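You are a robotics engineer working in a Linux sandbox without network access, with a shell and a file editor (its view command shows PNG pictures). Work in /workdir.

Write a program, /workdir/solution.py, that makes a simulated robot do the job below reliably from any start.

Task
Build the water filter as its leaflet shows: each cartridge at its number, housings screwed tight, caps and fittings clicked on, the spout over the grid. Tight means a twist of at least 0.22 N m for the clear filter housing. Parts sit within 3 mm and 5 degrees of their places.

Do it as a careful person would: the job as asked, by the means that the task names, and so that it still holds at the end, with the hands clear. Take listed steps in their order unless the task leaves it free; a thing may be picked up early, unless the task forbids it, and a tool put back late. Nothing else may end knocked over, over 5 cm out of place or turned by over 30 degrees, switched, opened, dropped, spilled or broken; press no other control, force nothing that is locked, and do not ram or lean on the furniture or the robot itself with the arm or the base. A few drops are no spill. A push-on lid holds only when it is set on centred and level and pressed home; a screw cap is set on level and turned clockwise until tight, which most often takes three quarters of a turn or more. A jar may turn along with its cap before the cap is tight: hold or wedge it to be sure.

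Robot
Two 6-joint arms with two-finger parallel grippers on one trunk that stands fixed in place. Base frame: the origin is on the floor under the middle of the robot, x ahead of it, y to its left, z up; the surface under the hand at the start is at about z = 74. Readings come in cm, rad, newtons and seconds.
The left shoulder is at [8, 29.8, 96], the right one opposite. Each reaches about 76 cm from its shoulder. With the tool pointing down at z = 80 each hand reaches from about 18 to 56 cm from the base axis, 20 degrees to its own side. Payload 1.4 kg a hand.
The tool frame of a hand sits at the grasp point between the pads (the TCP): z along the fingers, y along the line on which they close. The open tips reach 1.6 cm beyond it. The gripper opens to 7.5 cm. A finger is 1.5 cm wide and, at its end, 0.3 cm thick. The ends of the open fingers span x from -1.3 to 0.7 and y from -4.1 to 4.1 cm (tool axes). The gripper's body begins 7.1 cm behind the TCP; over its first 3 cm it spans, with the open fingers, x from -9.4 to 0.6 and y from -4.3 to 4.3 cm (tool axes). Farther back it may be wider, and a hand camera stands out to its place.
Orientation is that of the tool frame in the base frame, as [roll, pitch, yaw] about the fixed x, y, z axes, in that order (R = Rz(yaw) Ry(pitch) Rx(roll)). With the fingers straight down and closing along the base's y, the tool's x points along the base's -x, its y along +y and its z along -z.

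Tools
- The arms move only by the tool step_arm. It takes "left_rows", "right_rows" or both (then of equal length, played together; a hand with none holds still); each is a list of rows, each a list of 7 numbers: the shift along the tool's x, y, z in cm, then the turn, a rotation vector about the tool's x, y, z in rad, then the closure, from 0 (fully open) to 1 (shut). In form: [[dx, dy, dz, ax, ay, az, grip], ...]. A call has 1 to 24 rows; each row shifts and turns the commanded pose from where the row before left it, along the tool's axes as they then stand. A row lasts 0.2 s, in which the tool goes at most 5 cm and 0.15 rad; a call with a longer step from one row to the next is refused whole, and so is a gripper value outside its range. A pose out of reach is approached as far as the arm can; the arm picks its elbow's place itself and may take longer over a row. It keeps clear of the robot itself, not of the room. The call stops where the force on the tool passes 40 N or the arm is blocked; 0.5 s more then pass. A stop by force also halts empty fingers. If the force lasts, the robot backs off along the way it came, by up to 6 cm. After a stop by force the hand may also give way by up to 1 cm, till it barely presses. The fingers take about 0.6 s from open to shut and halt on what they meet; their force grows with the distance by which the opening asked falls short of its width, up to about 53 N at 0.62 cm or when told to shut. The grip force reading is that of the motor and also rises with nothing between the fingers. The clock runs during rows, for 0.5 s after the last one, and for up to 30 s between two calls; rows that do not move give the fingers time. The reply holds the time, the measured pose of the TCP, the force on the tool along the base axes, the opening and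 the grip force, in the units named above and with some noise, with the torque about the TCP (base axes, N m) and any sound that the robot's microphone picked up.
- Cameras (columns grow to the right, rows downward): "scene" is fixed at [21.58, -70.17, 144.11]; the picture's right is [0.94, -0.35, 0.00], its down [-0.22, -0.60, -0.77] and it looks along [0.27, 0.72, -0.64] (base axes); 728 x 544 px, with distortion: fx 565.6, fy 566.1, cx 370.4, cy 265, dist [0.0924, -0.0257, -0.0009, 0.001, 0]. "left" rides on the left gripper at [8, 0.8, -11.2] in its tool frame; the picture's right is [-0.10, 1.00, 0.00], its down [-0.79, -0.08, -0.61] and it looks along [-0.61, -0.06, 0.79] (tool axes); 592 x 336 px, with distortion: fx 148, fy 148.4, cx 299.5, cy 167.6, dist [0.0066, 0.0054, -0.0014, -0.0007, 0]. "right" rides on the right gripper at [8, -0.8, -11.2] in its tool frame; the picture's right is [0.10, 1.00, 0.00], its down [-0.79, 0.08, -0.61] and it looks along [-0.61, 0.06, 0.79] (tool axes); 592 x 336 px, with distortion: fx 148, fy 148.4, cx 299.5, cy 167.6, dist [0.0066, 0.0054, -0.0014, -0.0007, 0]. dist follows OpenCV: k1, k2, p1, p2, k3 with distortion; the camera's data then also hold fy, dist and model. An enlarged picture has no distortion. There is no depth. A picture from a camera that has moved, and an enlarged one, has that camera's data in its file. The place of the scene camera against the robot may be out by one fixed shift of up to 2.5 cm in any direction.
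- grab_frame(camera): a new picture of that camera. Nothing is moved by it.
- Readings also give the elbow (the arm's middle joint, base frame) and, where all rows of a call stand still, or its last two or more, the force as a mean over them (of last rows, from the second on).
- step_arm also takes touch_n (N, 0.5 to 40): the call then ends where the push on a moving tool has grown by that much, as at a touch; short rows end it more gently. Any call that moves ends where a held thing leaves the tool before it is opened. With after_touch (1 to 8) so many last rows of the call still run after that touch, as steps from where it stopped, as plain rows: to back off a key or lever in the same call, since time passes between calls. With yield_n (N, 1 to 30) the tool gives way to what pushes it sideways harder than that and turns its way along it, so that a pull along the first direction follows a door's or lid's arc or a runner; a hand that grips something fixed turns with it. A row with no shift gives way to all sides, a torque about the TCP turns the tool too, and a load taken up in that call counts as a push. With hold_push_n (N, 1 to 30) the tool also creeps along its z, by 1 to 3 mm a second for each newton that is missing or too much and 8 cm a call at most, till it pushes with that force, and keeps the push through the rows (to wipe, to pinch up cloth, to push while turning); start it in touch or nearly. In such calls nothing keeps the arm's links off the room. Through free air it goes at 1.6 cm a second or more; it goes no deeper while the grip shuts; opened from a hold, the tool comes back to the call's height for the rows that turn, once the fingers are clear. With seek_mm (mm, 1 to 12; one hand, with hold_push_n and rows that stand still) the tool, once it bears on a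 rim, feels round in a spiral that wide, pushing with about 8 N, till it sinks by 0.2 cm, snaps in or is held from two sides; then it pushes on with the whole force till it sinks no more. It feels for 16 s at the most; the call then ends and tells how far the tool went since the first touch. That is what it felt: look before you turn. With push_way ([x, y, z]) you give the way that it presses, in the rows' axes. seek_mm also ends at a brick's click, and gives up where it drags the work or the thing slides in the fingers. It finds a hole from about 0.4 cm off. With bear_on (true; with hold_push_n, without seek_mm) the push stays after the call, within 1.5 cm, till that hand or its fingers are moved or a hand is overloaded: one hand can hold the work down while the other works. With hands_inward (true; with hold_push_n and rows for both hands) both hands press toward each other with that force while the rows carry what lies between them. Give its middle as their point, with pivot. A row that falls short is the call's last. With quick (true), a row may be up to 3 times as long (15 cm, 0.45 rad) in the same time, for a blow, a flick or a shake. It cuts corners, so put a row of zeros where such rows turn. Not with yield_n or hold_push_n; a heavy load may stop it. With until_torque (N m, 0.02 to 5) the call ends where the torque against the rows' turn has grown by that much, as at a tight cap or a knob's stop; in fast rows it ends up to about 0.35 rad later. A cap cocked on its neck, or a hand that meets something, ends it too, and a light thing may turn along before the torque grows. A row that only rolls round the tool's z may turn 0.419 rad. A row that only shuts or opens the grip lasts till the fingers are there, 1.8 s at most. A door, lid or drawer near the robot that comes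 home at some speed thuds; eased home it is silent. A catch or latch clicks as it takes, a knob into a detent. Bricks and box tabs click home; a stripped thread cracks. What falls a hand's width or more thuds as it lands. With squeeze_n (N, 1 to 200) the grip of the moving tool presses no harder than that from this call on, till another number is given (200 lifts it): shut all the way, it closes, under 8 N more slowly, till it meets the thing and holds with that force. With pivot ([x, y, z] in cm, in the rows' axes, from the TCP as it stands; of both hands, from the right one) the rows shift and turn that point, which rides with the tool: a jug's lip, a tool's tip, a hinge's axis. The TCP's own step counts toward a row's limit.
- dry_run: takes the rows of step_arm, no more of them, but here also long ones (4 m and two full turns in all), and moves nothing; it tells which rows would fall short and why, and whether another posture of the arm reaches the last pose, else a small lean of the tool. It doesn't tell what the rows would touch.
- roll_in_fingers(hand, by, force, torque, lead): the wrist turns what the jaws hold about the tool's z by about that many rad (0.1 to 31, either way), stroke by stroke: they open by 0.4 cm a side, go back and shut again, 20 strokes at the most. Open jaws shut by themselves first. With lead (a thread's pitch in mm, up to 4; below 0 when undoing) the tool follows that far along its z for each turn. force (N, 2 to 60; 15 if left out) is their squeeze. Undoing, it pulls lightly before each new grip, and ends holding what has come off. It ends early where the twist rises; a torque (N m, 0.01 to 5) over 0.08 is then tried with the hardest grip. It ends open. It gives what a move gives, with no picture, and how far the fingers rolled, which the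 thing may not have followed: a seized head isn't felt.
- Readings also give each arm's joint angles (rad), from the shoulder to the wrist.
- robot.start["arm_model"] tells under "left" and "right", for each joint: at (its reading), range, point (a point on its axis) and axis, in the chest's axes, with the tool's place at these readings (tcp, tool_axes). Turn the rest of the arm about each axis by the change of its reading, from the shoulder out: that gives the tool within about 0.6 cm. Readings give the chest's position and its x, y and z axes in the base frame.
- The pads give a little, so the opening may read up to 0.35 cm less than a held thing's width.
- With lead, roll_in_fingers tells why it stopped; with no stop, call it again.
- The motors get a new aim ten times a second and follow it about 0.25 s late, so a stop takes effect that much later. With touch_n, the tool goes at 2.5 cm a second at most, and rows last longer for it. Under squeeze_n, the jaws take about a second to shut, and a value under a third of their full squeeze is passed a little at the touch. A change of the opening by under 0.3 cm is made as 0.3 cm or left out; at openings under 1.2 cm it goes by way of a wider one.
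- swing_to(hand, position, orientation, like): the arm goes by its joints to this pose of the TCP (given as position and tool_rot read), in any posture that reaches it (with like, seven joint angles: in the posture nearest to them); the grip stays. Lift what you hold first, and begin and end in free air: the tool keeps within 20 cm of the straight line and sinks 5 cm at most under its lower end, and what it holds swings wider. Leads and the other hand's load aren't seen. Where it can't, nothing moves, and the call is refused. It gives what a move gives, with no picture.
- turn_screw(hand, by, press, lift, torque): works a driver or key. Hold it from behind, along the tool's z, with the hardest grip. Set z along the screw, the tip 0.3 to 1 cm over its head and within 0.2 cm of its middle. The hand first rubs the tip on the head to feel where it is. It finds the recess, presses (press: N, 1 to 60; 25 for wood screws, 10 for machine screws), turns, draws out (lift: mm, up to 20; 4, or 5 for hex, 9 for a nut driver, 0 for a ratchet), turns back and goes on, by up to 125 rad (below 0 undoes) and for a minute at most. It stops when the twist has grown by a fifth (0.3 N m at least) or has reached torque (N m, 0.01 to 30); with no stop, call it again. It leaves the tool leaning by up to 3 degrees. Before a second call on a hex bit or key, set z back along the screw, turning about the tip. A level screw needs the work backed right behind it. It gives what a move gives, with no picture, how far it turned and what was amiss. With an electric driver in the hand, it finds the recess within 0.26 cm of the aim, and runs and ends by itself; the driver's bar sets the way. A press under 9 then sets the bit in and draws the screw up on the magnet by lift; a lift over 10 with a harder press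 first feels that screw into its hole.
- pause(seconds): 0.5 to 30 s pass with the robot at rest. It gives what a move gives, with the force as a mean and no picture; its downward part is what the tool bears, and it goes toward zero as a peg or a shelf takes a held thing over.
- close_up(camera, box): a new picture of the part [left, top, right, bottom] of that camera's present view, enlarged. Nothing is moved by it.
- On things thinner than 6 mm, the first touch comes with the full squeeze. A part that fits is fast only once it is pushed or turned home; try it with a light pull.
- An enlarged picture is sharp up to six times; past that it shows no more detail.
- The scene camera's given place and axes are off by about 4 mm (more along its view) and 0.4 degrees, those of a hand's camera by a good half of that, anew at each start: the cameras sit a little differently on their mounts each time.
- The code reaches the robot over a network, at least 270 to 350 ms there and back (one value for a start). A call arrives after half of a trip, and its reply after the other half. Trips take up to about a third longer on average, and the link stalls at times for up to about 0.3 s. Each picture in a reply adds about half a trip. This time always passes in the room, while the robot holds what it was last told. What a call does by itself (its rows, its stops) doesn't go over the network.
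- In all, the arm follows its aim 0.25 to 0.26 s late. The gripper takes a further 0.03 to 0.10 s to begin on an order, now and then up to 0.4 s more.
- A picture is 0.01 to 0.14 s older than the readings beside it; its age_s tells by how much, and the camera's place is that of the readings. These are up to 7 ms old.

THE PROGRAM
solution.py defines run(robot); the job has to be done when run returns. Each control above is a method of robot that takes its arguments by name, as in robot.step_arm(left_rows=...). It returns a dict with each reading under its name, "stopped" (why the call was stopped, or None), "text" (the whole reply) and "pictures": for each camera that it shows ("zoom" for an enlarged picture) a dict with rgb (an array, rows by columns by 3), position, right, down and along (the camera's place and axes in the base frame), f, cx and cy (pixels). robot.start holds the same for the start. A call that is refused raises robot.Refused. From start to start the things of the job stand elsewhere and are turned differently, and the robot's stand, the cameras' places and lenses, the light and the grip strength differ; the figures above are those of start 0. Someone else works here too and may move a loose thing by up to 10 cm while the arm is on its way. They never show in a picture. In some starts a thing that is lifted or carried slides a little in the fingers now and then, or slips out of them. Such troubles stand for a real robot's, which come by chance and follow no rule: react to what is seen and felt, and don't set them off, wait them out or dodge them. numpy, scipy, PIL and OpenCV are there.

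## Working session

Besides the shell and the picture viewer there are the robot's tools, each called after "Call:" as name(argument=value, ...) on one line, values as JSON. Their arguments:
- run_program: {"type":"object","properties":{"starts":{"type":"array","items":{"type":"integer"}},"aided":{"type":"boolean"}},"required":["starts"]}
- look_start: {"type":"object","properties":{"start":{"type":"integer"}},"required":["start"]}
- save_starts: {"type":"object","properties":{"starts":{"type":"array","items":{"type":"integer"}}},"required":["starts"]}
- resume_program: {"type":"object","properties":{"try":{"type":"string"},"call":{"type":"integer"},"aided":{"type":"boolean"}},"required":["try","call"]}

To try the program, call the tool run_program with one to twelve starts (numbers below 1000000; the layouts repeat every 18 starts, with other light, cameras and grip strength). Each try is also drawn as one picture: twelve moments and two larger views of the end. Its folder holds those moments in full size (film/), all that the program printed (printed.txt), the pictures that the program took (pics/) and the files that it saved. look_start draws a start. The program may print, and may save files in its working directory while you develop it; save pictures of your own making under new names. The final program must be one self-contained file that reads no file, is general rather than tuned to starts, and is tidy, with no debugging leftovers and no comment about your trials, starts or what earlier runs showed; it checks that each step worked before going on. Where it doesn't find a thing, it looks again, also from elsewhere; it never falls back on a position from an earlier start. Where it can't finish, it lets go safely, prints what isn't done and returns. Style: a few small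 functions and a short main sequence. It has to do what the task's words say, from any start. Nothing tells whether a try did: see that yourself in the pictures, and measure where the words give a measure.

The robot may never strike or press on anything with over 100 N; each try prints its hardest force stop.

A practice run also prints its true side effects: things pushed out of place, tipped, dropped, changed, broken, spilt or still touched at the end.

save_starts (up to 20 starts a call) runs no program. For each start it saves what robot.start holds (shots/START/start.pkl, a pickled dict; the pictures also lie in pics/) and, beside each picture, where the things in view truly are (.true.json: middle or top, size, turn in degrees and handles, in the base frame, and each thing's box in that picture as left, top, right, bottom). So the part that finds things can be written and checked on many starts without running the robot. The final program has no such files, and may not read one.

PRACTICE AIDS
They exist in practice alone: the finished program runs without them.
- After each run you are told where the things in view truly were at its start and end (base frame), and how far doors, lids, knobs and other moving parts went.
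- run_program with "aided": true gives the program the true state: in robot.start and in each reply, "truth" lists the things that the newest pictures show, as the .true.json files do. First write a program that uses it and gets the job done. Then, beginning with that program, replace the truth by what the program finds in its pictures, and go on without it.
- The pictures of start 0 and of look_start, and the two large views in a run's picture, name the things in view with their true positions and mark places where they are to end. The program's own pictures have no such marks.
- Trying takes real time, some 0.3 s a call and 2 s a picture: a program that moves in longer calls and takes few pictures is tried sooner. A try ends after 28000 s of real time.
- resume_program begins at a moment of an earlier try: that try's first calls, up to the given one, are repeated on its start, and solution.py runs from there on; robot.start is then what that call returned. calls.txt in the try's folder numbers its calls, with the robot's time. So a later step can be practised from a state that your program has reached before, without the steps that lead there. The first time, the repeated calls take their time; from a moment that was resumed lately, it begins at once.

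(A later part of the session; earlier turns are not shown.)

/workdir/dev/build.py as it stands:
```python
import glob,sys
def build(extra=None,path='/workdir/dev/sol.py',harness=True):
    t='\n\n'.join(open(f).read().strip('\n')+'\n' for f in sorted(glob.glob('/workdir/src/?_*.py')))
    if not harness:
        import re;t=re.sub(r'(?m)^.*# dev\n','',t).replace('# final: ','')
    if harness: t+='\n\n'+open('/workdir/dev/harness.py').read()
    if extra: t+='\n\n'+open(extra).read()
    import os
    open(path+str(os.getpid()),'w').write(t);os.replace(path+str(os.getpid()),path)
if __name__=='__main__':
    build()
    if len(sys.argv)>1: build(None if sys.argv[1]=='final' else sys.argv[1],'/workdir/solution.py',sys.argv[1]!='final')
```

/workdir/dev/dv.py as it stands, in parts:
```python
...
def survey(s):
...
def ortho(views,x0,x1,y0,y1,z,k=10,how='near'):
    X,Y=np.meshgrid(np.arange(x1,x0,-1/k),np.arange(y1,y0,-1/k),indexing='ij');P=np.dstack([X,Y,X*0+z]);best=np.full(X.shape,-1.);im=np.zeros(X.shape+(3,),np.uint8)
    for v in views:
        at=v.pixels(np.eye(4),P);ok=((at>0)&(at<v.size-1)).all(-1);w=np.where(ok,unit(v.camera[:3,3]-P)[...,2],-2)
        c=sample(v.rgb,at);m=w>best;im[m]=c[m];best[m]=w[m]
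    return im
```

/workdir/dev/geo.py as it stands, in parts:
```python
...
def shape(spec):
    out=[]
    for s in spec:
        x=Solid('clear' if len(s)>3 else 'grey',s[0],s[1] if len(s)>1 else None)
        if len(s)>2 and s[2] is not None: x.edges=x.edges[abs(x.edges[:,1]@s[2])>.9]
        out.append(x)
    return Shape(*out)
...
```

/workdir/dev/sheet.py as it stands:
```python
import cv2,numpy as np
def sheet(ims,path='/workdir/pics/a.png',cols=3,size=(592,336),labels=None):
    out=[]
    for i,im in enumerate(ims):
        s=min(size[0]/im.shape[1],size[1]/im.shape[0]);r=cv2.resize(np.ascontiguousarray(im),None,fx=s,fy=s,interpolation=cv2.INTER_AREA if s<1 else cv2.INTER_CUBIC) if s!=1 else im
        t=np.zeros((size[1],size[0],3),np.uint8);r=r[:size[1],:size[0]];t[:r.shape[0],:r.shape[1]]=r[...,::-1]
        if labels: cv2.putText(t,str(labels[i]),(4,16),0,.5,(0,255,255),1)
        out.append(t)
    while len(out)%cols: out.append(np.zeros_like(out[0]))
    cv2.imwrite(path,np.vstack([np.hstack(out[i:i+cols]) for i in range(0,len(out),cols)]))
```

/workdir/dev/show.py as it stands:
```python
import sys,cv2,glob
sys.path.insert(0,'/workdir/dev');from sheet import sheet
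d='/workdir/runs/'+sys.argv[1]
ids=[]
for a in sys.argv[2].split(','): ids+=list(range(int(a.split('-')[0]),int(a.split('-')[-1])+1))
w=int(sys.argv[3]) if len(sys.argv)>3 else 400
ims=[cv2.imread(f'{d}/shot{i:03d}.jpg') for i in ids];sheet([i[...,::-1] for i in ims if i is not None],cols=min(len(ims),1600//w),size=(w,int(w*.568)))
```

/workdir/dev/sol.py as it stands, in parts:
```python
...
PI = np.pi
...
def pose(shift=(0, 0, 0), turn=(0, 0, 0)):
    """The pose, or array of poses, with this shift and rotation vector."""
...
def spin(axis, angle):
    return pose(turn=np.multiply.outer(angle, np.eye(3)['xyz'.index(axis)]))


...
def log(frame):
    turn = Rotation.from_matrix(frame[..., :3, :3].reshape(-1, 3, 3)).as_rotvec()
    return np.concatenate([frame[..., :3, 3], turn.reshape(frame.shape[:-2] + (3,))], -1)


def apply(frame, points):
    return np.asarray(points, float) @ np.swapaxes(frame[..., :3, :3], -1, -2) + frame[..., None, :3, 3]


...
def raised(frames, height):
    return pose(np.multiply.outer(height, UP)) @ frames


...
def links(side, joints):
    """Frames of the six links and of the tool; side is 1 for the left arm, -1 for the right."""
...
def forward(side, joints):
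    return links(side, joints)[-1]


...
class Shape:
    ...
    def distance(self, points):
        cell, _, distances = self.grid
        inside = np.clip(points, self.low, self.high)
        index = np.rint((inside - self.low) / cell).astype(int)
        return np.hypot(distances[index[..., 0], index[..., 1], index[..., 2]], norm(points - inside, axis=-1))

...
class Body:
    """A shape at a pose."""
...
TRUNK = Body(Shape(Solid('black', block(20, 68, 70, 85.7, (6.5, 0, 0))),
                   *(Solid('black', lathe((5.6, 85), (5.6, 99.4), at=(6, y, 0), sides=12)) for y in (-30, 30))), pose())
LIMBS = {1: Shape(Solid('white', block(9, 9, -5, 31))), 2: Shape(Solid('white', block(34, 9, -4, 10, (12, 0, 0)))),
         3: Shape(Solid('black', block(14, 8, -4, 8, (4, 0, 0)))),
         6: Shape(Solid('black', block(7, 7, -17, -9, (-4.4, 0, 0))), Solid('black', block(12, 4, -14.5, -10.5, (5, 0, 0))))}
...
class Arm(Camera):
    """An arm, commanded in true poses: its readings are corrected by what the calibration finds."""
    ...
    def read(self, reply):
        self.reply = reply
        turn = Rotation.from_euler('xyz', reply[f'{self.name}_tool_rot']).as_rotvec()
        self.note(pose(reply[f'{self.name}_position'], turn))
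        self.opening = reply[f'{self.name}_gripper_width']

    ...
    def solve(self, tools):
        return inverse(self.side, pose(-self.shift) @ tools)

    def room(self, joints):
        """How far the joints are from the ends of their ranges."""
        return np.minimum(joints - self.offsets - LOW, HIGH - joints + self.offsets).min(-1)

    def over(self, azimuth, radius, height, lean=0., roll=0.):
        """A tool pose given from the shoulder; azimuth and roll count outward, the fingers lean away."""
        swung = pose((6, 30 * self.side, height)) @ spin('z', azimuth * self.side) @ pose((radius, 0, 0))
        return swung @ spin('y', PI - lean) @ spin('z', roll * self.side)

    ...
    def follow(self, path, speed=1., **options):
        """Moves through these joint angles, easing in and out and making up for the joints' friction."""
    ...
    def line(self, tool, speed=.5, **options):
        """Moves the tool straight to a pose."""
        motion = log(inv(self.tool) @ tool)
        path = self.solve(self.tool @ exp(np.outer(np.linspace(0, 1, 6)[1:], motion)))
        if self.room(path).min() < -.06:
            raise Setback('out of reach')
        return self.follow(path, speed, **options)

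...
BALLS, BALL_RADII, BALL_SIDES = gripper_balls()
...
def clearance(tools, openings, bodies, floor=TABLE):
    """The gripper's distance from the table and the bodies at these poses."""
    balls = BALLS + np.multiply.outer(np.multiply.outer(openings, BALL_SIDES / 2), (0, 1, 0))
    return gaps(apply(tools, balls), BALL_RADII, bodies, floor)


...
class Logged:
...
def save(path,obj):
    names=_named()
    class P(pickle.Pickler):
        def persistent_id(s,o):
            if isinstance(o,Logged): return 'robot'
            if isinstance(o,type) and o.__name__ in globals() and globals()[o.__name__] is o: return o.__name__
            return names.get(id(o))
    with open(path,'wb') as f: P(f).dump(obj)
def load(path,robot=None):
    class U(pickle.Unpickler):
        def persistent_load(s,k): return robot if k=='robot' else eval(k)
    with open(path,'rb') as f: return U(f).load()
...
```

View /workdir/pics/a.png

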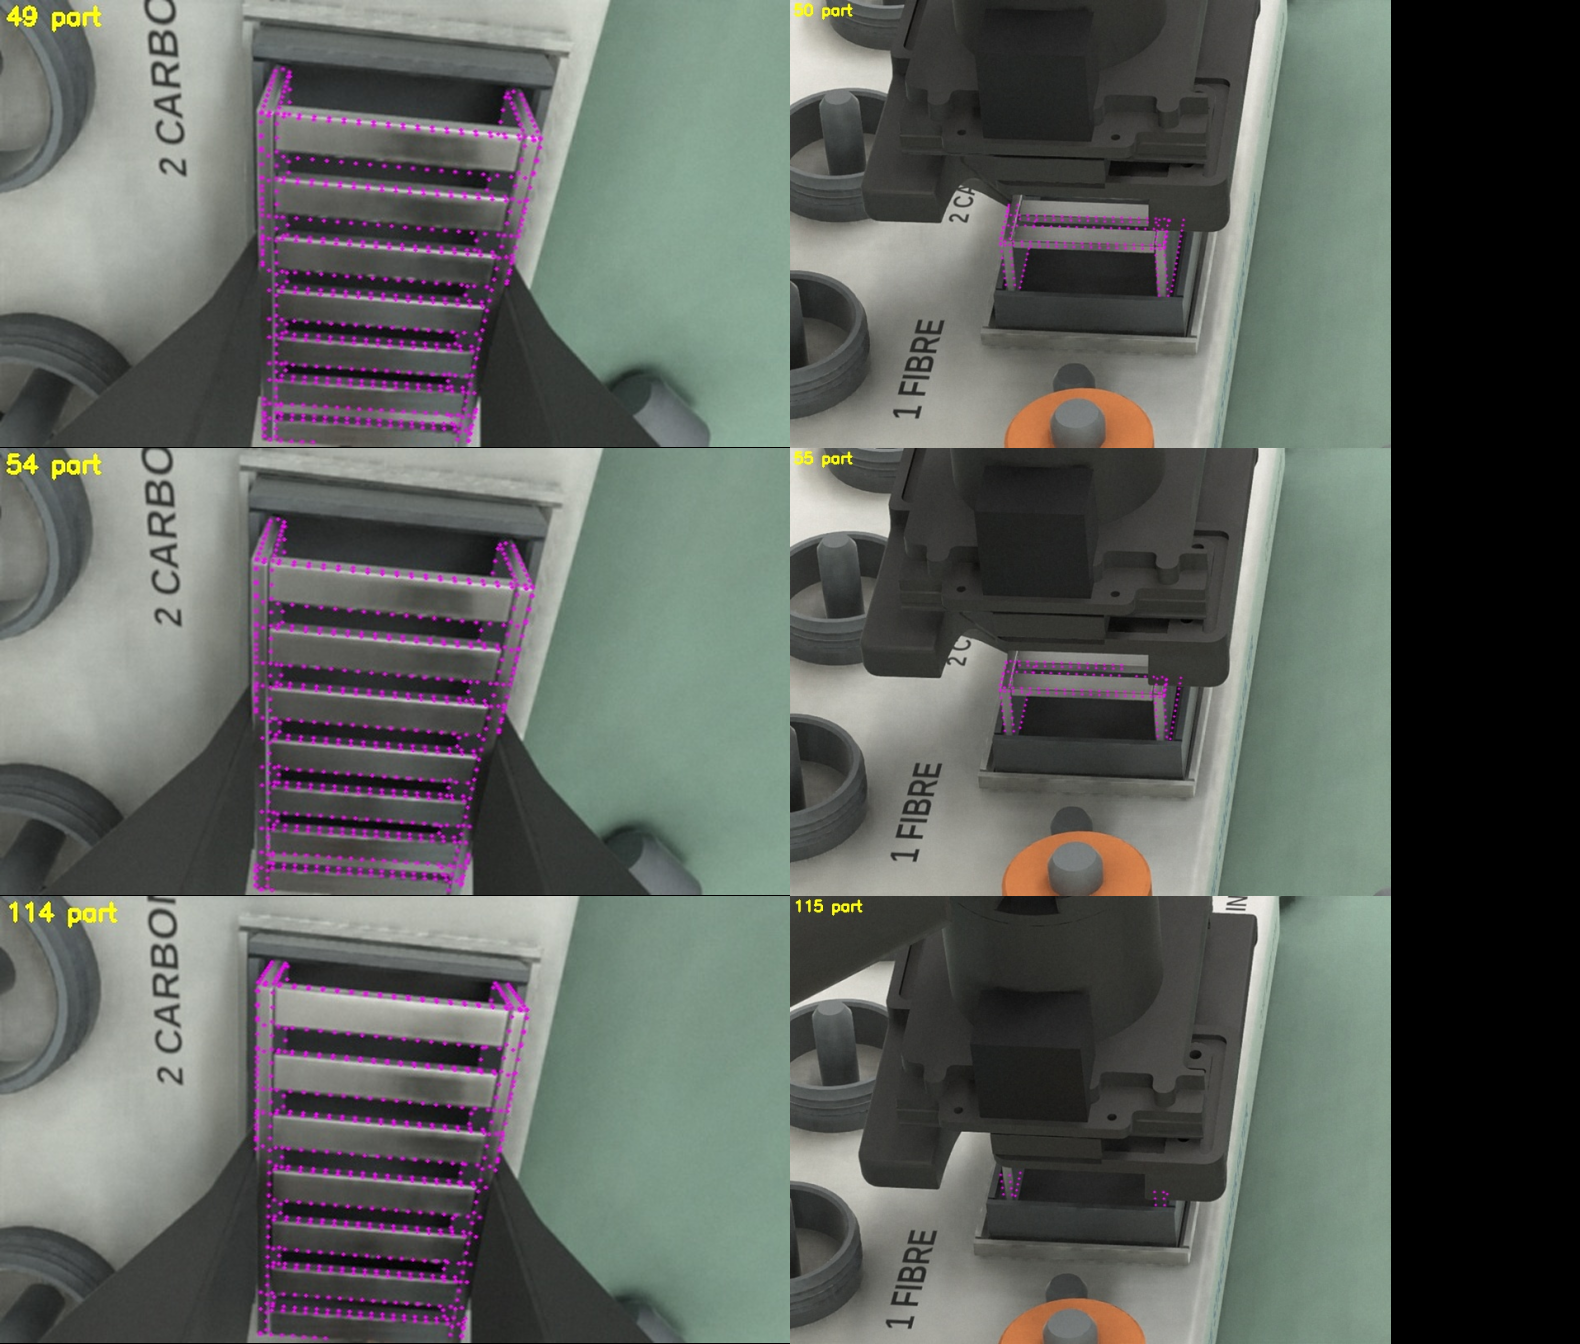

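```bash
cd /workdir/runs; sed -n '/^3[45][0-9] /p' 030_start1/calls.log | cut -c1-330 | tail -14; grep -A8 "== 2 elbow [12]" 030_start1/trace.txt | grep -v wall | cut -c1-120
```

```text
342 770.8 step_arm right rows 4 {'touch_n': 18} p [22.84, -33.31, 79.93] F [-0.2, 0.4, -1.3] w 4.6 None | 
343 772.9 step_arm right rows 6 {} p [23.82, -31.12, 84.97] F [1.6, 0.7, 0.8] w 4.6 None | 
345 777.0 step_arm right rows 14 {} p [24.5, -28.2, 83.46] F [-0.2, 0.3, 1.0] w 4.6 None | 
347 782.7 step_arm right rows 1 {'squeeze_n': 200} p [24.62, -28.16, 83.37] F [-0.9, -0.1, -0.2] w 4.6 None | 
348 786.8 step_arm right rows 16 {} p [21.03, -30.92, 93.21] F [-1.9, 0.6, -0.1] w 4.6 None | 
349 790.8 step_arm right rows 16 {} p [18.62, -30.76, 93.19] F [1.0, -0.2, 0.0] w 4.6 None | 
350 794.8 step_arm right rows 15 {} p [20.63, -31.17, 93.41] F [1.5, -0.1, 0.9] w 4.6 None | 
351 798.0 step_arm right rows 15 {} p [22.95, -34.75, 86.76] F [-0.3, -0.2, 1.4] w 4.6 None | right hand out of reach, approached as far as the arm can: row 12 (row 12: the arm would meet the robot's body; short by 1.8 cm and 0.0 rad)
352 799.2 step_arm right rows 1 {'squeeze_n': 200} p [23.04, -34.88, 86.61] F [0.7, -0.2, -0.4] w 5.9 None | 
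353 801.7 step_arm right rows 4 {'touch_n': 18} p [22.92, -35.91, 90.53] F [-0.4, -0.1, -1.5] w 5.9 None | 
354 806.5 step_arm right rows 20 {} p [21.65, -38.0, 100.35] F [0.2, -0.1, -1.0] w 5.9 None | 
355 811.1 step_arm right rows 19 {} p [23.55, -42.66, 101.99] F [1.4, -0.8, 1.3] w 5.9 None | 
358 816.4 step_arm right rows 1 {'squeeze_n': 200} p [23.6, -42.69, 102.0] F [0.0, 0.1, -0.1] w 4.7 None | 
359 821.5 step_arm right rows 21 {} p [21.59, -36.3, 100.46] F [-0.2, 1.0, 0.8] w 4.7 None | 
== 2 elbow 1 c 357 t 811.1
  plan right 10.41 3.48 station lean 31.0 56.0
!! SETBACK the arm did not get there c 360
  find base #215  sup 0.64 n 1309 d [ 1.1 -3.1 -1. ] mm tilt 0.2
== 2 elbow 2 c 366 t 838.6
  plan right 10.8 3.94 station lean 31.0 56.0
!! SETBACK the arm did not get there c 369
  find base #216  sup 0.64 n 1305 d [ 1.1 -3.7 -1. ] mm tilt 0.2
== 2 elbow 3 c 375 t 866.9
  plan right 10.55 3.48 station lean 31.0 56.0
!! SETBACK the arm did not get there c 378
```

```bash
cd /workdir/runs; n=$(grep -n "== 2 elbow 0" 030_start4/trace.txt | cut -d: -f1); tail -n +$n 030_start4/trace.txt | grep -v "stock\|wall" | grep -v "base by" | cut -c1-130 | head -150
```

```text
== 2 elbow 0 c 274 t 609.1
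  inspect #139 elbow sup 0.80 n 105 ov 0.63 d [1.5 6.2 3.3] mm tilt 14.1
  plan right 16.95 3.14 station lean 2.0 2.0
  part #141 elbow sup 0.73 n 97 d [ 0.4 -2.2 -0.8] mm tilt 0.4
   at [ 0.98 -1.8   1.38] 
   grasp 3.31 3.44
  part #142 elbow sup 0.67 n 73 d [-0.3 -2.7  1.7] mm tilt 1.1
  inspect #143 elbow sup 0.61 n 89 ov 0.67 d [-3.9 -1.6  3. ] mm tilt 2.9
  plan right 9.86 1.97 station lean 28.0 63.0
  part #145 elbow sup 0.75 n 58 d [ 2.3 -1.  -2.1] mm tilt 1.8
   at [ 0.61 -0.23 -0.61] 
   grasp 3.28 3.44
  part #146 elbow sup 0.73 n 83 d [-0.6 -0.9  4. ] mm tilt 3.0
  part #150 elbow sup 0.76 n 83 d [ 2.  -1.3 -0.4] mm tilt 0.5
   off 2 [-8.03  3.57 19.49] [ 0.  -0.4  0.4] c 308
  part #155 elbow sup 0.69 n 101 d [-1.8  0.4 -0.4] mm tilt 0.5
   off 0 [ 2.65  0.02 -0.13] [ 0.4  0.3 -9.8] c 312
  part #160 elbow sup 0.73 n 101 d [-0.9 -0.5 -0.6] mm tilt 0.5
   off 0 [ 2.55  2.72 -2.69] [ 0.7 -0.2 -0.2] c 318
  part #165 elbow sup 0.73 n 99 d [-0.1  0.8 -0.1] mm tilt 0.3
   off 0 [ 0.04 -0.24 -0.1 ] [-0.2 -0.   0.5] c 322
  part #170 elbow sup 0.67 n 55 d [ 2.3 -0.1  0.5] mm tilt 1.4
   down [-2.46 -2.51  0.43] [-1.3  1.3  5.9] [-1.4, -1.2, 3.4] c 326
  part #175 elbow sup 0.66 n 79 d [ 2.6 -0.5 -0.4] mm tilt 6.3
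  plan left 4.2 2.44  lean 8.0 7.0
  part #177 elbow sup 0.72 n 40 d [ 1.5 -6.5 -1.3] mm tilt 5.9
   at [-1.05  1.24  1.59] 
   grasp 2.06 2.2
  part #178 elbow sup 0.88 n 38 d [-0.8  0.4  2.1] mm tilt 1.9
  part #184 elbow sup 0.87 n 48 d [ 1.5  0.1 -0.3] mm tilt 0.4
   off 2 [ 0.93  5.91 22.14] [-0.2  0.   1.2] c 351
  part #191 elbow sup 0.73 n 42 d [ 0.5  0.6 -0.4] mm tilt 0.3
   off 0 [-0.52  1.97  0.46] [-0.1 -0.2 -1.2] c 357
  part #198 elbow sup 0.93 n 39 d [0.5 0.8 0.3] mm tilt 0.2
   down [-0.98  2.37  6.1 ] [-0.6 -0.2 -1.6] [0.3, 0.0, 4.6] c 364
   push [2.2, -2.5, 20.8] [39.46  1.56 77.3 ] None
   push [1.9, -2.2, 24.3] [39.3   1.7  77.13] None
   push [-1.3, 1.4, 27.6] [39.27  1.63 77.06] None
   push [0.9, 0.6, 29.1] [39.25  1.66 77.01] None
  part #204 elbow sup 0.55 n 85 d [ 0.7 -2.2  2.2] mm tilt 5.5
  misfit [1.99 2.75 5.53]
!! SETBACK it does not sit right c 376
  find base #206  sup 0.76 n 1653 d [1.4 1.  1.7] mm tilt 1.0
== 2 elbow 1 c 383 t 822.4
  part #207 elbow sup 0.89 n 68 d [ 1.9 -0.9  0.7] mm tilt 4.4
   at [-1.97  1.1  -1.04] 
   grasp 2.06 2.2
  part #213 elbow sup 0.94 n 35 d [-0.7 -1.2  1. ] mm tilt 0.5
   push [0.8, -0.1, 20.6] [39.44  1.49 77.34] None
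   push [-0.1, -0.2, 26.3] [39.37  1.45 77.22] None
   push [2.7, -2.8, 26.7] [39.28  1.59 77.14] None
   push [-0.3, 0.5, 27.1] [39.29  1.58 77.12] None
  part #219 elbow sup 0.51 n 84 d [-0.2 -0.3  3.2] mm tilt 2.0
  misfit [0.97 3.42 1.95]
!! SETBACK it does not sit right c 406
== 2 elbow 2 c 410 t 877.8
  part #221 elbow sup 0.80 n 58 d [0.6 0.6 0.3] mm tilt 0.9
   at [-1.92  0.03 -0.59] 
   grasp 2.03 2.2
  part #227 elbow sup 0.64 n 60 d [ 0.6 -1.3 -3.2] mm tilt 3.2
   push [1.4, 1.1, 21.0] [39.31  1.25 77.05] None
   push [0.6, 1.3, 24.5] [39.2   1.39 76.86] None
   push [3.2, -2.4, 29.6] [39.12  1.42 76.78] None
  part #234 elbow sup 0.73 n 123 d [ 1.5 -0.1  1.4] mm tilt 2.4
  misfit [2.6  1.64 2.37]
== 3 knob 0 c 432 t 910.0
  inspect #236 knob sup 0.66 n 35 ov 0.53 d [-1.3 -5.   2. ] mm tilt 2.5
  plan left 3.23 1.69  lean 2.0 0.0
  part #238 knob sup 0.59 n 31 d [0.4 1.4 0.7] mm tilt 1.4
   at [-0.37  0.48  1.25] 
   grasp 2.87 3
  part #239 knob sup 0.64 n 22 d [ 2.  -0.2 -1.3] mm tilt 3.7
  part #245 knob sup 0.72 n 47 d [ 0.7 -0.1 -0.1] mm tilt 3.8
   off 2 [-1.97  1.92 20.43] [1.4 3.6 0.1] c 449
  part #252 knob sup 0.71 n 47 d [0.8 1.1 0.3] mm tilt 1.9
   off 0 [-0.39 -1.6   1.43] [0.  2.  0.2] c 454
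  part #259 knob sup 0.73 n 44 d [1.  1.  0.1] mm tilt 0.3
   down [-1.02  2.45 14.63] [ -2.4  -0.2 149.5] [-0.4, 0.1, 2.8] c 461
  part #266 knob sup 0.68 n 25 d [1.  0.8 0.1] mm tilt 2.9
   down [ 0.54 -0.22  1.78] [  0.5  -2.9 149.7] [-2.3, 1.1, 8.6] c 466
   push [-1.1, -0.1, 25.6] [39.35  6.76 76.97] None
   push [1.6, -2.9, 28.2] [39.2   6.86 76.85] None
  part #273 knob sup 0.77 n 55 d [-0.2 -0.1  0.5] mm tilt 0.1
  misfit [1.74 0.49 0.1 ]
== 4 spout 0 c 475 t 991.6
  inspect #275 spout sup 0.71 n 141 ov 0.61 d [-1.8  0.9 -2.2] mm tilt 3.3
  plan right 13.59 2.17 station lean 5.0 15.0
  part #277 spout sup 0.59 n 123 d [0.2 2.3 6.2] mm tilt 2.9
   at [-0.18 -1.58  0.41] 
   grasp 3.22 3.26
  part #278 spout sup 0.60 n 86 d [-1.7 -1.7  3.3] mm tilt 4.6
  inspect #279 spout sup 0.66 n 163 ov 0.47 d [ -7.1  -0.1 -12. ] mm tilt 7.7
  plan right 11.27 2.49 station lean 36.0 63.0
  part #281 spout sup 0.67 n 84 d [5.3 9.  7. ] mm tilt 4.3
   at [ 0.89  0.92 -0.46] 
   grasp 0.0 0.96
!! SETBACK the fingers did not close on it c 507
  find base #282  sup 0.75 n 1689 d [ 2.1  1.8 -0.8] mm tilt 0.9
== 4 spout 1 c 512 t 1101.8
  inspect #283 spout sup 0.66 n 150 ov 0.53 d [-2.  -6.5 -7.7] mm tilt 5.4
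  plan right 12.49 1.45 station lean 9.0 1.0
  part #285 spout sup 0.61 n 130 d [ 0.1 -1.2  4.8] mm tilt 1.8
   at [ 0.71 -0.23 -0.32] 
   grasp 3.28 3.26
  part #286 spout sup 0.67 n 96 d [ 1.4  0.1 -3.1] mm tilt 1.2
  inspect #287 spout sup 0.63 n 152 ov 0.43 d [-5.6 -4.7 -4.9] mm tilt 1.7
  plan left 7.21 4.29  lean 61.0 42.0
  part #289 spout sup 0.70 n 124 d [ 0.1 -6.5 -4.5] mm tilt 1.7
   at [-0.84  0.68  0.53] 
   grasp 0.87 0.96
  part #290 spout sup 0.70 n 96 d [ -5.  -12.    2.9] mm tilt 5.4
!! SETBACK there is no way to hold it c 542
  find base #291  sup 0.75 n 1688 d [ 1.9  1.3 -0.6] mm tilt 0.9
== 4 spout 2 c 552 t 1194.3
  inspect #292 spout sup 0.29 n 49 ov 0.21 d [ 4.3 50.  49.1] mm tilt 94.5
  inspect #294 spout sup 0.20 n 40 ov 0.21 d [134.3  -9.5  15. ] mm tilt 94.0
  inspect #296 spout sup 0.24 n 54 ov 0.20 d [67.8 -1.9 33.6] mm tilt 96.3
  inspect #298 spout sup 0.18 n 19 ov 0.33 d [-5.3 47.8 52.5] mm tilt 90.6
!! SETBACK it is not found c 687
  find base #300  sup 0.75 n 1689 d [ 1.9  1.3 -0.7] mm tilt 0.9
== 4 spout 3 c 691 t 1566.0
  inspect #301 spout sup 0.50 n 106 ov 0.32 d [ 10.1 -53.7 -67.8] mm tilt 90.9
  inspect #303 spout sup 0.38 n 46 ov 0.28 d [ 1.8 40.8 68.2] mm tilt 83.8
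!! SETBACK there is no way to hold it c 699
  find base #305  sup 0.75 n 1689 d [ 1.8  1.3 -0.6] mm tilt 0.9
== 4 spout 4 c 704 t 1615.8
!! SETBACK there is no way to hold it c 704
  find base #306  sup 0.75 n 1689 d [ 2.   1.5 -0.7] mm tilt 0.9
== 4 spout 5 c 709 t 1636.0
!! SETBACK there is no way to hold it c 709
  find base #307  sup 0.75 n 1690 d [ 2.1  1.2 -0.6] mm tilt 0.9
== 4 spout 6 c 714 t 1655.0
!! SETBACK there is no way to hold it c 714
  find base #308  sup 0.75 n 1689 d [ 2.1  1.4 -0.7] mm tilt 0.9
```

```bash
cd /workdir/dev; python show.py 030_start4 275-281,283-290,292 400
```

```text
(no output)
```

View /workdir/pics/a.png

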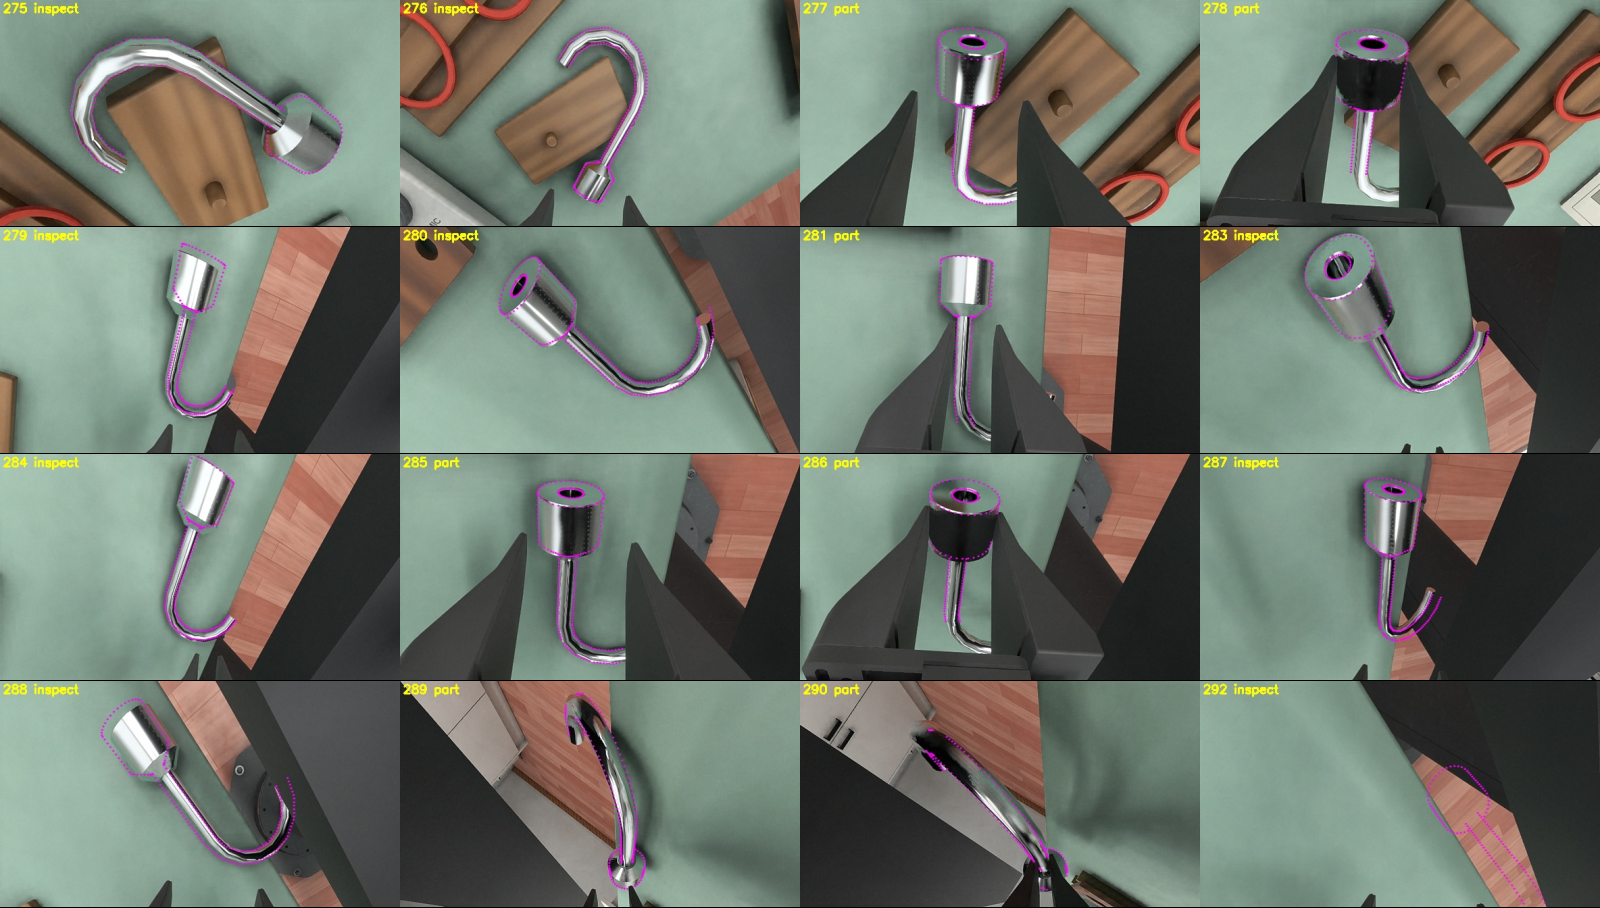

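```bash
cd /workdir/dev; python show.py 030_start4 139,142,146,170,171,178,198,199,204,205,219,234,239,259,266,273 400; python - <<'E'
import json
t=json.load(open('/workdir/shots/4/pics/000_scene.true.json'));t=t if isinstance(t,list) else t.get('things',t)
for x in t:
    if any(w in x['name'] for w in('spout','knob','dish','grid')): print(x)
E
```

```text
{'name': 'grey drip dish', 'centre': [27.6, 6.8, 74.8], 'size': [8.5, 5.5, 1.6], 'yaw': -156.0, 'tilt': 0, 'foot_top_z': [74.0, 75.6], 'box': [360, 276, 401, 324]}
{'name': 'steel drip grid', 'centre': [26.0, -20.0, 75.1], 'size': [7.7, 4.7, 2.3], 'yaw': -157.0, 'tilt': 0, 'foot_top_z': [74.0, 76.3], 'box': [448, 383, 488, 431]}
{'name': 'curved spout', 'centre': [40.6, -15.5, 75.2], 'size': [9.2, 3.3, 13.1], 'yaw': 22.0, 'tilt': 90, 'foot_top_z': [72.8, 77.6], 'box': [465, 323, 538, 361]}
{'name': 'black flow knob', 'centre': [27.1, -2.6, 75.2], 'size': [3.0, 2.9, 2.4], 'yaw': -149.0, 'tilt': 0, 'foot_top_z': [74.0, 76.4], 'box': [403, 327, 419, 344]}
```

View /workdir/pics/a.png

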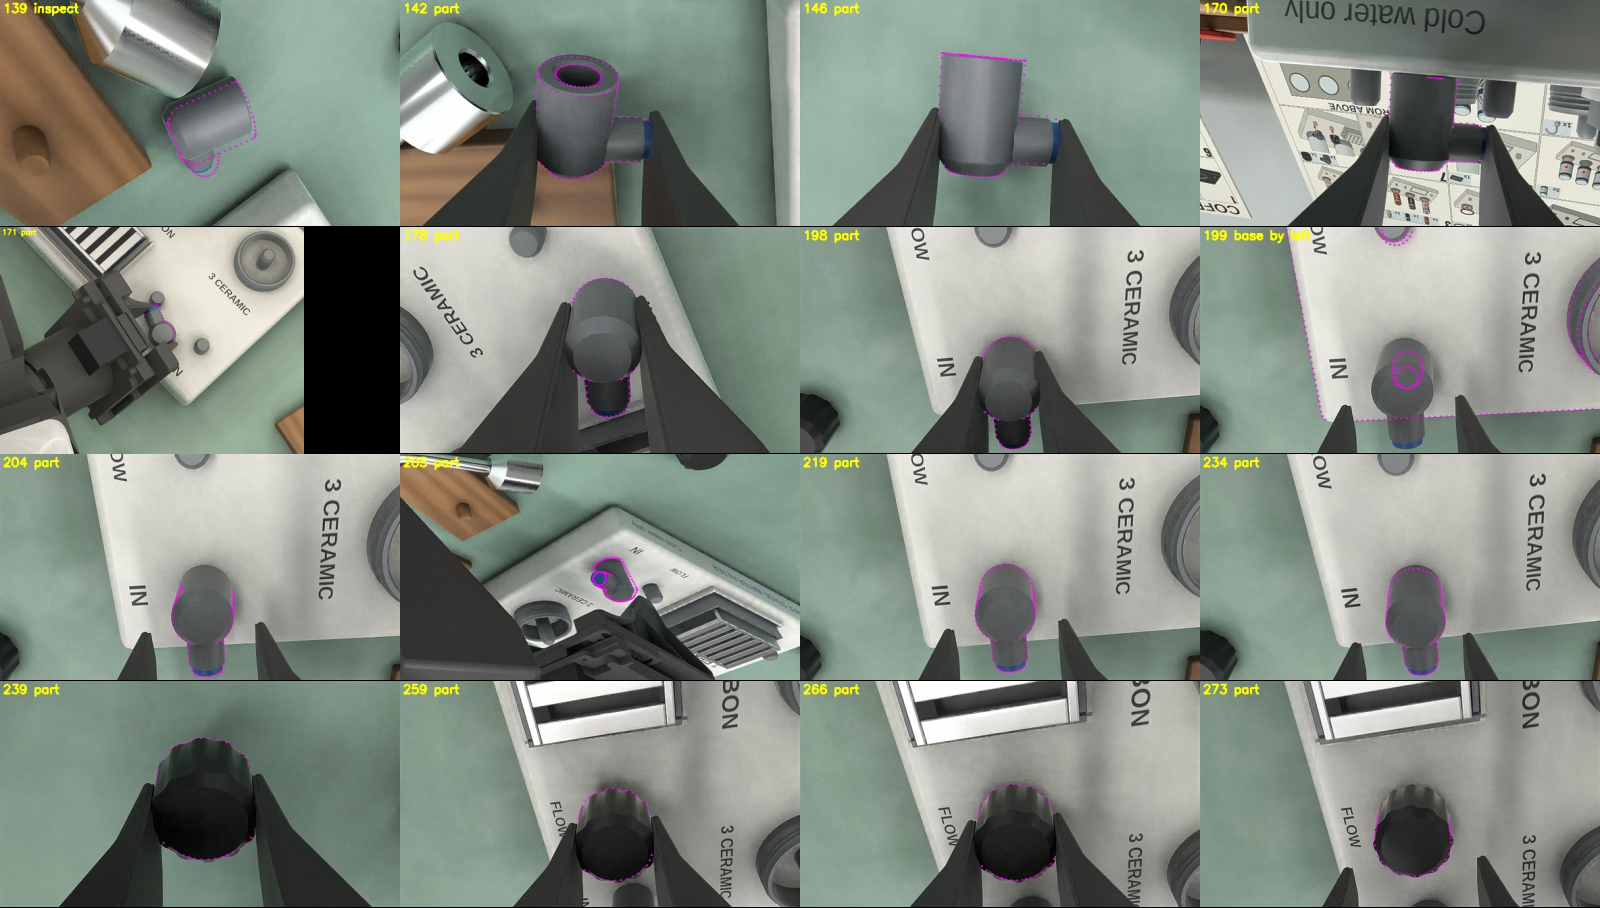

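```bash
cd /workdir/dev; grep -h "would meet\|short by" ../runs/030*/calls.log ../runs/027*/calls.log | sed 's/.*p \[/[/' | cut -c1-24,60-260 | sort | uniq | head -20; cat > /tmp/t2.py <<'E'
exec(open('/workdir/dev/dv.py').read())
M=np.loadtxt('/workdir/runs/030_start1/moves.txt')
b,n,i=load('/workdir/runs/030_start1/state357.pkl');arm=b.arms[1]
for r in M:
    if r[0] in(351,360,369):
        for nm,q in(('goal',r[12:18]),('reached',r[18:24])):
            T=forward(-1,q-arm.offsets);L=links(-1,q-arm.offsets);B=apply(T,BALLS)
            d=TRUNK.shape.distance(B)-BALL_RADII;up=Body(LIMBS[1],L[1]);du=LIMBS[1].distance(apply(inv(L[1]),B))-BALL_RADII
            print(r[0],nm,q.round(2),'tcp',T[:3,3].round(1),'z',T[:3,2].round(2),'x',T[:3,0].round(2),'trunk',d.min().round(1),BALLS[d.argmin()],B[d.argmin()].round(1),'upper',du.min().round(1),'wrist',L[3][:3,3].round(1),L[4][:3,3].round(1),'elbow',L[2][:3,3].round(1))
ims=[]
for s in(1,3,4,9,15,10):
    S=survey(s);B=S['base'];im=ortho(S['views'],B[0,3]-32,B[0,3]+24,B[1,3]-50,B[1,3]+55,74,k=7)
    for x in(-27,-23,-19): cv2.line(im,(0,int((24-x)*7)),(2000,int((24-x)*7)),(255,255,0),1)
    ims.append(im)
sheet(ims,cols=2,size=(735,392))
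E
python /tmp/t2.py
```

```text
[22.73, -42.48, 104.98] ight hand out of reach, approached as far as the arm can: row 3 (row 3: joint 4 at its end (1 is at the shoulder); short by 0.4 cm and 0.0 rad)
[22.77, -42.24, 104.94] ight hand out of reach, approached as far as the arm can: row 3 (row 3: joint 4 at its end (1 is at the shoulder); short by 0.4 cm and 0.0 rad)
[22.9, -42.4, 104.94] F ht hand out of reach, approached as far as the arm can: row 3 (row 3: joint 4 at its end (1 is at the shoulder); short by 0.8 cm and 0.0 rad)
[22.92, -42.33, 104.93] ight hand out of reach, approached as far as the arm can: row 3 (row 3: joint 4 at its end (1 is at the shoulder); short by 0.5 cm and 0.0 rad)
[22.95, -34.75, 86.76] Fht hand out of reach, approached as far as the arm can: row 12 (row 12: the arm would meet the robot's body; short by 1.8 cm and 0.0 rad)
[24.29, -36.39, 86.4] F  hand out of reach, approached as far as the arm can: row 17 (row 17: the arm would meet the robot's body; short by 0.8 cm and 0.0 rad)
[24.29, -36.59, 86.32] F hand out of reach, approached as far as the arm can: row 17 (row 17: the arm would meet the robot's body; short by 0.8 cm and 0.0 rad)
[24.31, -36.43, 86.45] Fht hand out of reach, approached as far as the arm can: row 17 (row 17: the arm would meet the robot's body; short by 0.8 cm and 0.0 rad)
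[24.34, -36.36, 86.37] F hand out of reach, approached as far as the arm can: row 17 (row 17: the arm would meet the robot's body; short by 0.8 cm and 0.0 rad)
[24.34, -36.5, 86.43] F t hand out of reach, approached as far as the arm can: row 17 (row 17: the arm would meet the robot's body; short by 0.8 cm and 0.0 rad)
[24.48, -36.56, 86.28] Fht hand out of reach, approached as far as the arm can: row 17 (row 17: the arm would meet the robot's body; short by 0.6 cm and 0.0 rad)
[33.04, 32.93, 104.35] Fft hand out of reach, approached as far as the arm can: row 3 (row 3: joint 4 at its end (1 is at the shoulder); short by 0.8 cm and 0.0 rad)
[33.2, 33.03, 104.53] F t hand out of reach, approached as far as the arm can: row 3 (row 3: joint 4 at its end (1 is at the shoulder); short by 0.7 cm and 0.0 rad)
[34.12, 34.34, 104.63] Fft hand out of reach, approached as far as the arm can: row 3 (row 3: joint 4 at its end (1 is at the shoulder); short by 0.6 cm and 0.0 rad)
[34.27, 31.77, 104.8] F t hand out of reach, approached as far as the arm can: row 3 (row 3: joint 4 at its end (1 is at the shoulder); short by 0.5 cm and 0.0 rad)
[42.54, -3.59, 104.57] Fft hand out of reach, approached as far as the arm can: row 8 (row 8: joint 4 at its end (1 is at the shoulder); short by 1.4 cm and 0.035 rad)
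[43.68, 45.38, 127.37] F hand out of reach, approached as far as the arm can: row 9 (row 9: joint 4 at its end (1 is at the shoulder); short by 2.5 cm and 0.052 rad)
[48.2, -39.27, 123.16] Fht hand out of reach, approached as far as the arm can: row 4 (row 4: joint 4 at its end (1 is at the shoulder); short by 0.9 cm and 0.017 rad)
[51.78, 11.44, 97.97] F t hand out of reach, approached as far as the arm can: row 7 (row 7: the arm is stretched; short by 2.2 cm and 0.035 rad)
351.0 goal [-0.94  0.31  2.6   0.53 -0.47  1.1 ] tcp [ 22.2 -33.6  80.1] z [ 0.2   0.52 -0.83] x [0.47 0.7  0.54] trunk 0.9 [-0.9 -3.1 -8.6] [ 17.4 -37.2  87.1] upper 6.5 wrist [ 18.4 -47.4  98.5] [ 16.9 -45.3  91.5] elbow [ 11.9 -38.3 121.1]
351.0 reached [-0.94  0.08  2.47  0.9  -0.47  1.09] tcp [ 22.7 -34.5  86.6] z [ 0.19  0.53 -0.83] x [0.47 0.69 0.55] trunk 3.7 [-4.113 -0.77  -3.1  ] [ 19.5 -38.6  87. ] upper 5.4 wrist [ 19.  -48.5 104.8] [ 17.5 -46.3  97.9] elbow [  8.5 -33.6 122.3]
360.0 goal [-0.94  0.31  2.6   0.53 -0.47  1.1 ] tcp [ 22.2 -33.6  80.1] z [ 0.2   0.52 -0.83] x [0.47 0.7  0.54] trunk 0.9 [-0.9 -3.1 -8.6] [ 17.4 -37.2  87.1] upper 6.5 wrist [ 18.4 -47.4  98.5] [ 16.9 -45.3  91.5] elbow [ 11.9 -38.3 121.1]
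360.0 reached [-0.94  0.12  2.43  0.86 -0.47  1.11] tcp [ 24.1 -36.2  86.3] z [ 0.22  0.49 -0.84] x [0.46 0.71 0.54] trunk 5.6 [-3.285 -1.021 -4.3  ] [ 20.7 -40.1  88.2] upper 7.3 wrist [ 19.7 -49.4 104.9] [ 18.4 -47.5  97.9] elbow [  9.1 -34.4 122.2]
369.0 goal [-0.94  0.31  2.6   0.53 -0.47  1.1 ] tcp [ 22.2 -33.6  80.1] z [ 0.2   0.52 -0.83] x [0.47 0.7  0.54] trunk 0.9 [-0.9 -3.1 -8.6] [ 17.4 -37.2  87.1] upper 6.5 wrist [ 18.4 -47.4  98.5] [ 16.9 -45.3  91.5] elbow [ 11.9 -38.3 121.1]
369.0 reached [-0.94  0.13  2.43  0.84 -0.47  1.11] tcp [ 24.2 -36.3  86.1] z [ 0.22  0.49 -0.84] x [0.46 0.71 0.53] trunk 5.7 [-3.285 -1.021 -4.3  ] [ 20.9 -40.2  88. ] upper 7.5 wrist [ 19.8 -49.4 104.8] [ 18.5 -47.6  97.8] elbow [  9.2 -34.5 122.2]
```

View /workdir/pics/a.png

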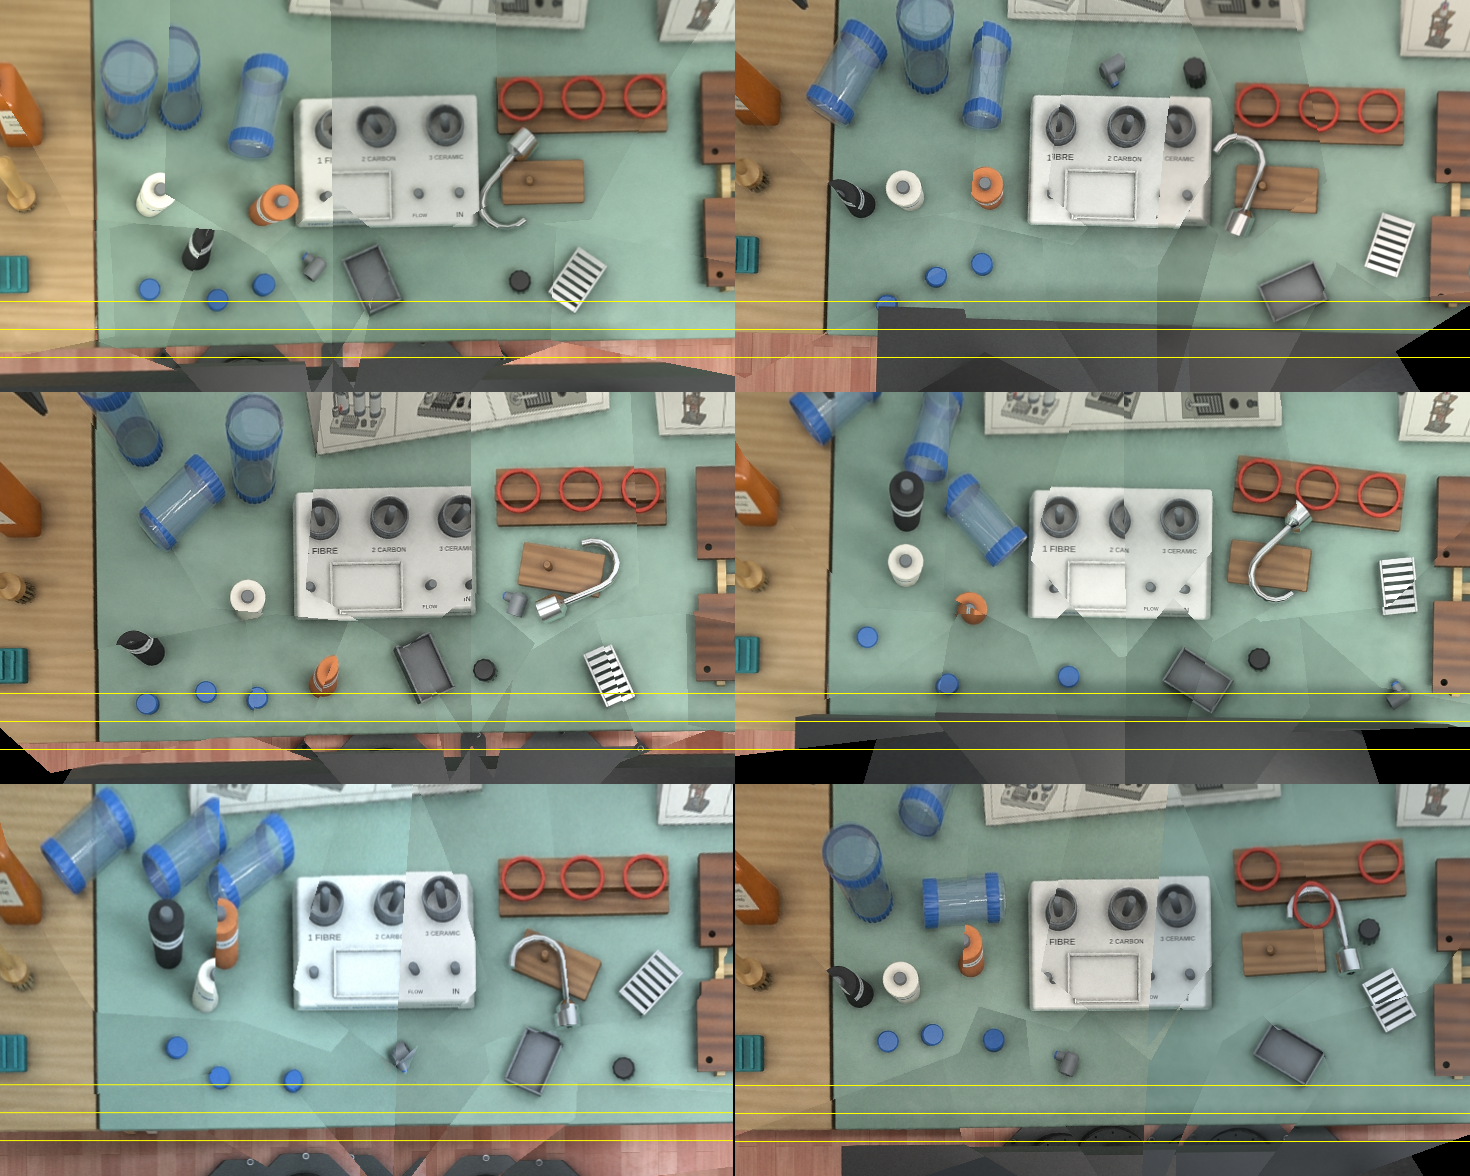

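```bash
cd /workdir/dev; grep -l dry_run *.py; grep -l dry_run ../runs/*/calls.txt; f=$(grep -l dry_run x*.py | tail -1); cat $f | head -40
```

```text
x7.py
../runs/003_start0/calls.txt
../runs/019_start17/calls.txt
def run(robot):
    robot,bench=begin(robot,17);R=np.random.default_rng(3);out=[]
    for arm in bench.arms:
        T=np.array([pose(R.uniform((15,-32,75),(36,32,92)))@spin('z',R.uniform(-PI,PI))@spin('y',PI-R.uniform(0,1.1))@spin('z',R.uniform(-PI,PI)) for i in range(6000)])
        T=T[arm.room(arm.solve(T))>.1];arm.follow([arm.solve(arm.over(-.3,36,98,.3))])
        for t in T[:260]:
            q=arm.solve(t)-arm.offsets;q0=arm.aim
            mid=q.copy();mid[1:4]=q0[1:4]
            tools=forward(arm.side,np.array([q0,(q0+mid)/2,mid,(mid+q)/2,q]));rows=[[*map(float,r),0] for r in log(inv(tools[:-1])@tools[1:])]
            try: r=robot.dry_run(**{arm.name+'_rows':rows});out.append((arm.side,q,r['text']))
            except robot.Refused as e: out.append((arm.side,q,'refused '+str(e)))
        park(arm)
    save('probe.pkl',out)
```

```bash
cd /workdir/dev; python - <<'E'
exec(open('/workdir/dev/dv.py').read())
o=load('/workdir/runs/019_start17/probe.pkl');print(len(o))
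seen=set()
import re
for s,q,t in o:
    k=re.sub(r'[-\d.]+','#',t)
    if k not in seen and len(seen)<8: seen.add(k);print(repr(t[:700]));print()
E
```

```text
520
'every row is in reach'

"left hand would fall short: row 4 (row 4: the arm would meet the robot's body; short by 6.6 cm and 0.192 rad; no clear posture reaches the last pose from here)"

"left hand would fall short: row 4 (row 4: the arm would meet the robot's body; short by 0.7 cm and 0.0 rad; no clear posture reaches the last pose from here; it does with the tool turned by [-0.087, 0.244, -0.07] rad about the base axes)"

"left hand would fall short: row 3, 4 (row 3: the arm would meet the robot's body; short by 1.6 cm and 0.035 rad; no clear posture reaches the last pose from here)"

"left hand would fall short: row 2, 3, 4 (row 2: the arm would meet the robot's body; short by 2.3 cm and 0.14 rad; no clear posture reaches the last pose from here)"

"left hand would fall short: row 4 (row 4: the arm would meet the robot's body; short by 6.6 cm and 0.209 rad; another posture of the arm reaches the last pose)"

"right hand would fall short: row 4 (row 4: the arm would meet the robot's body; short by 3.8 cm and 0.017 rad; no clear posture reaches the last pose from here; it does with the tool turned by [-0.175, 0.489, -0.105] rad about the base axes)"

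"right hand would fall short: row 4 (row 4: the arm would meet the robot's body; short by 7.1 cm and 0.314 rad; no clear posture reaches the last pose from here)"
```

```bash
cd /workdir/dev; cat > x12.py <<'E'
def run(robot):
    robot=Logged(robot);R=np.random.default_rng(5);out=[]
    arms=[Arm(robot,'left'),Arm(robot,'right')]
    for arm in arms: arm.follow([arm.solve(arm.parked)])
    for arm in arms[::-1]:
        T=np.array([pose(R.uniform((12,-10,74),(30,55,82))*(1,arm.side,1))@spin('z',R.uniform(-PI,PI))@spin('y',PI-R.uniform(0,1.2))@spin('z',R.uniform(-PI,PI)) for i in range(30000)])
        T=T[(arm.room(arm.solve(T))>.05)&(arm.room(arm.solve(raised(T,10)))>.02)]
        g=clearance(T,7.5,[TRUNK],-np.inf);T=T[(g>-2)&((g<3)|(R.random(len(g))<.3))]
        arm.follow([arm.solve(arm.over(0,34,100,.3))])
        for t in T[:(330 if arm.side<0 else 120)]:
            path=arm.solve(raised(t,np.linspace(10,0,21)));q0=arm.aim;mid=path[0].copy();mid[1:4]=q0[1:4]
            Q=np.array([q0,mid,(mid+path[0])/2,*path]);tools=forward(arm.side,Q);rows=[[*map(float,r),0] for r in log(inv(tools[:-1])@tools[1:])]
            try: r=robot.dry_run(**{arm.name+'_rows':rows});out.append((arm.side,Q[1:],r['text']))
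            except robot.Refused as e: out.append((arm.side,Q[1:],'refused '+str(e)))
        arm.follow([arm.solve(arm.parked)])
    save('probe.pkl',out)
E
python build.py x12.py
```

```text
(no output)
```

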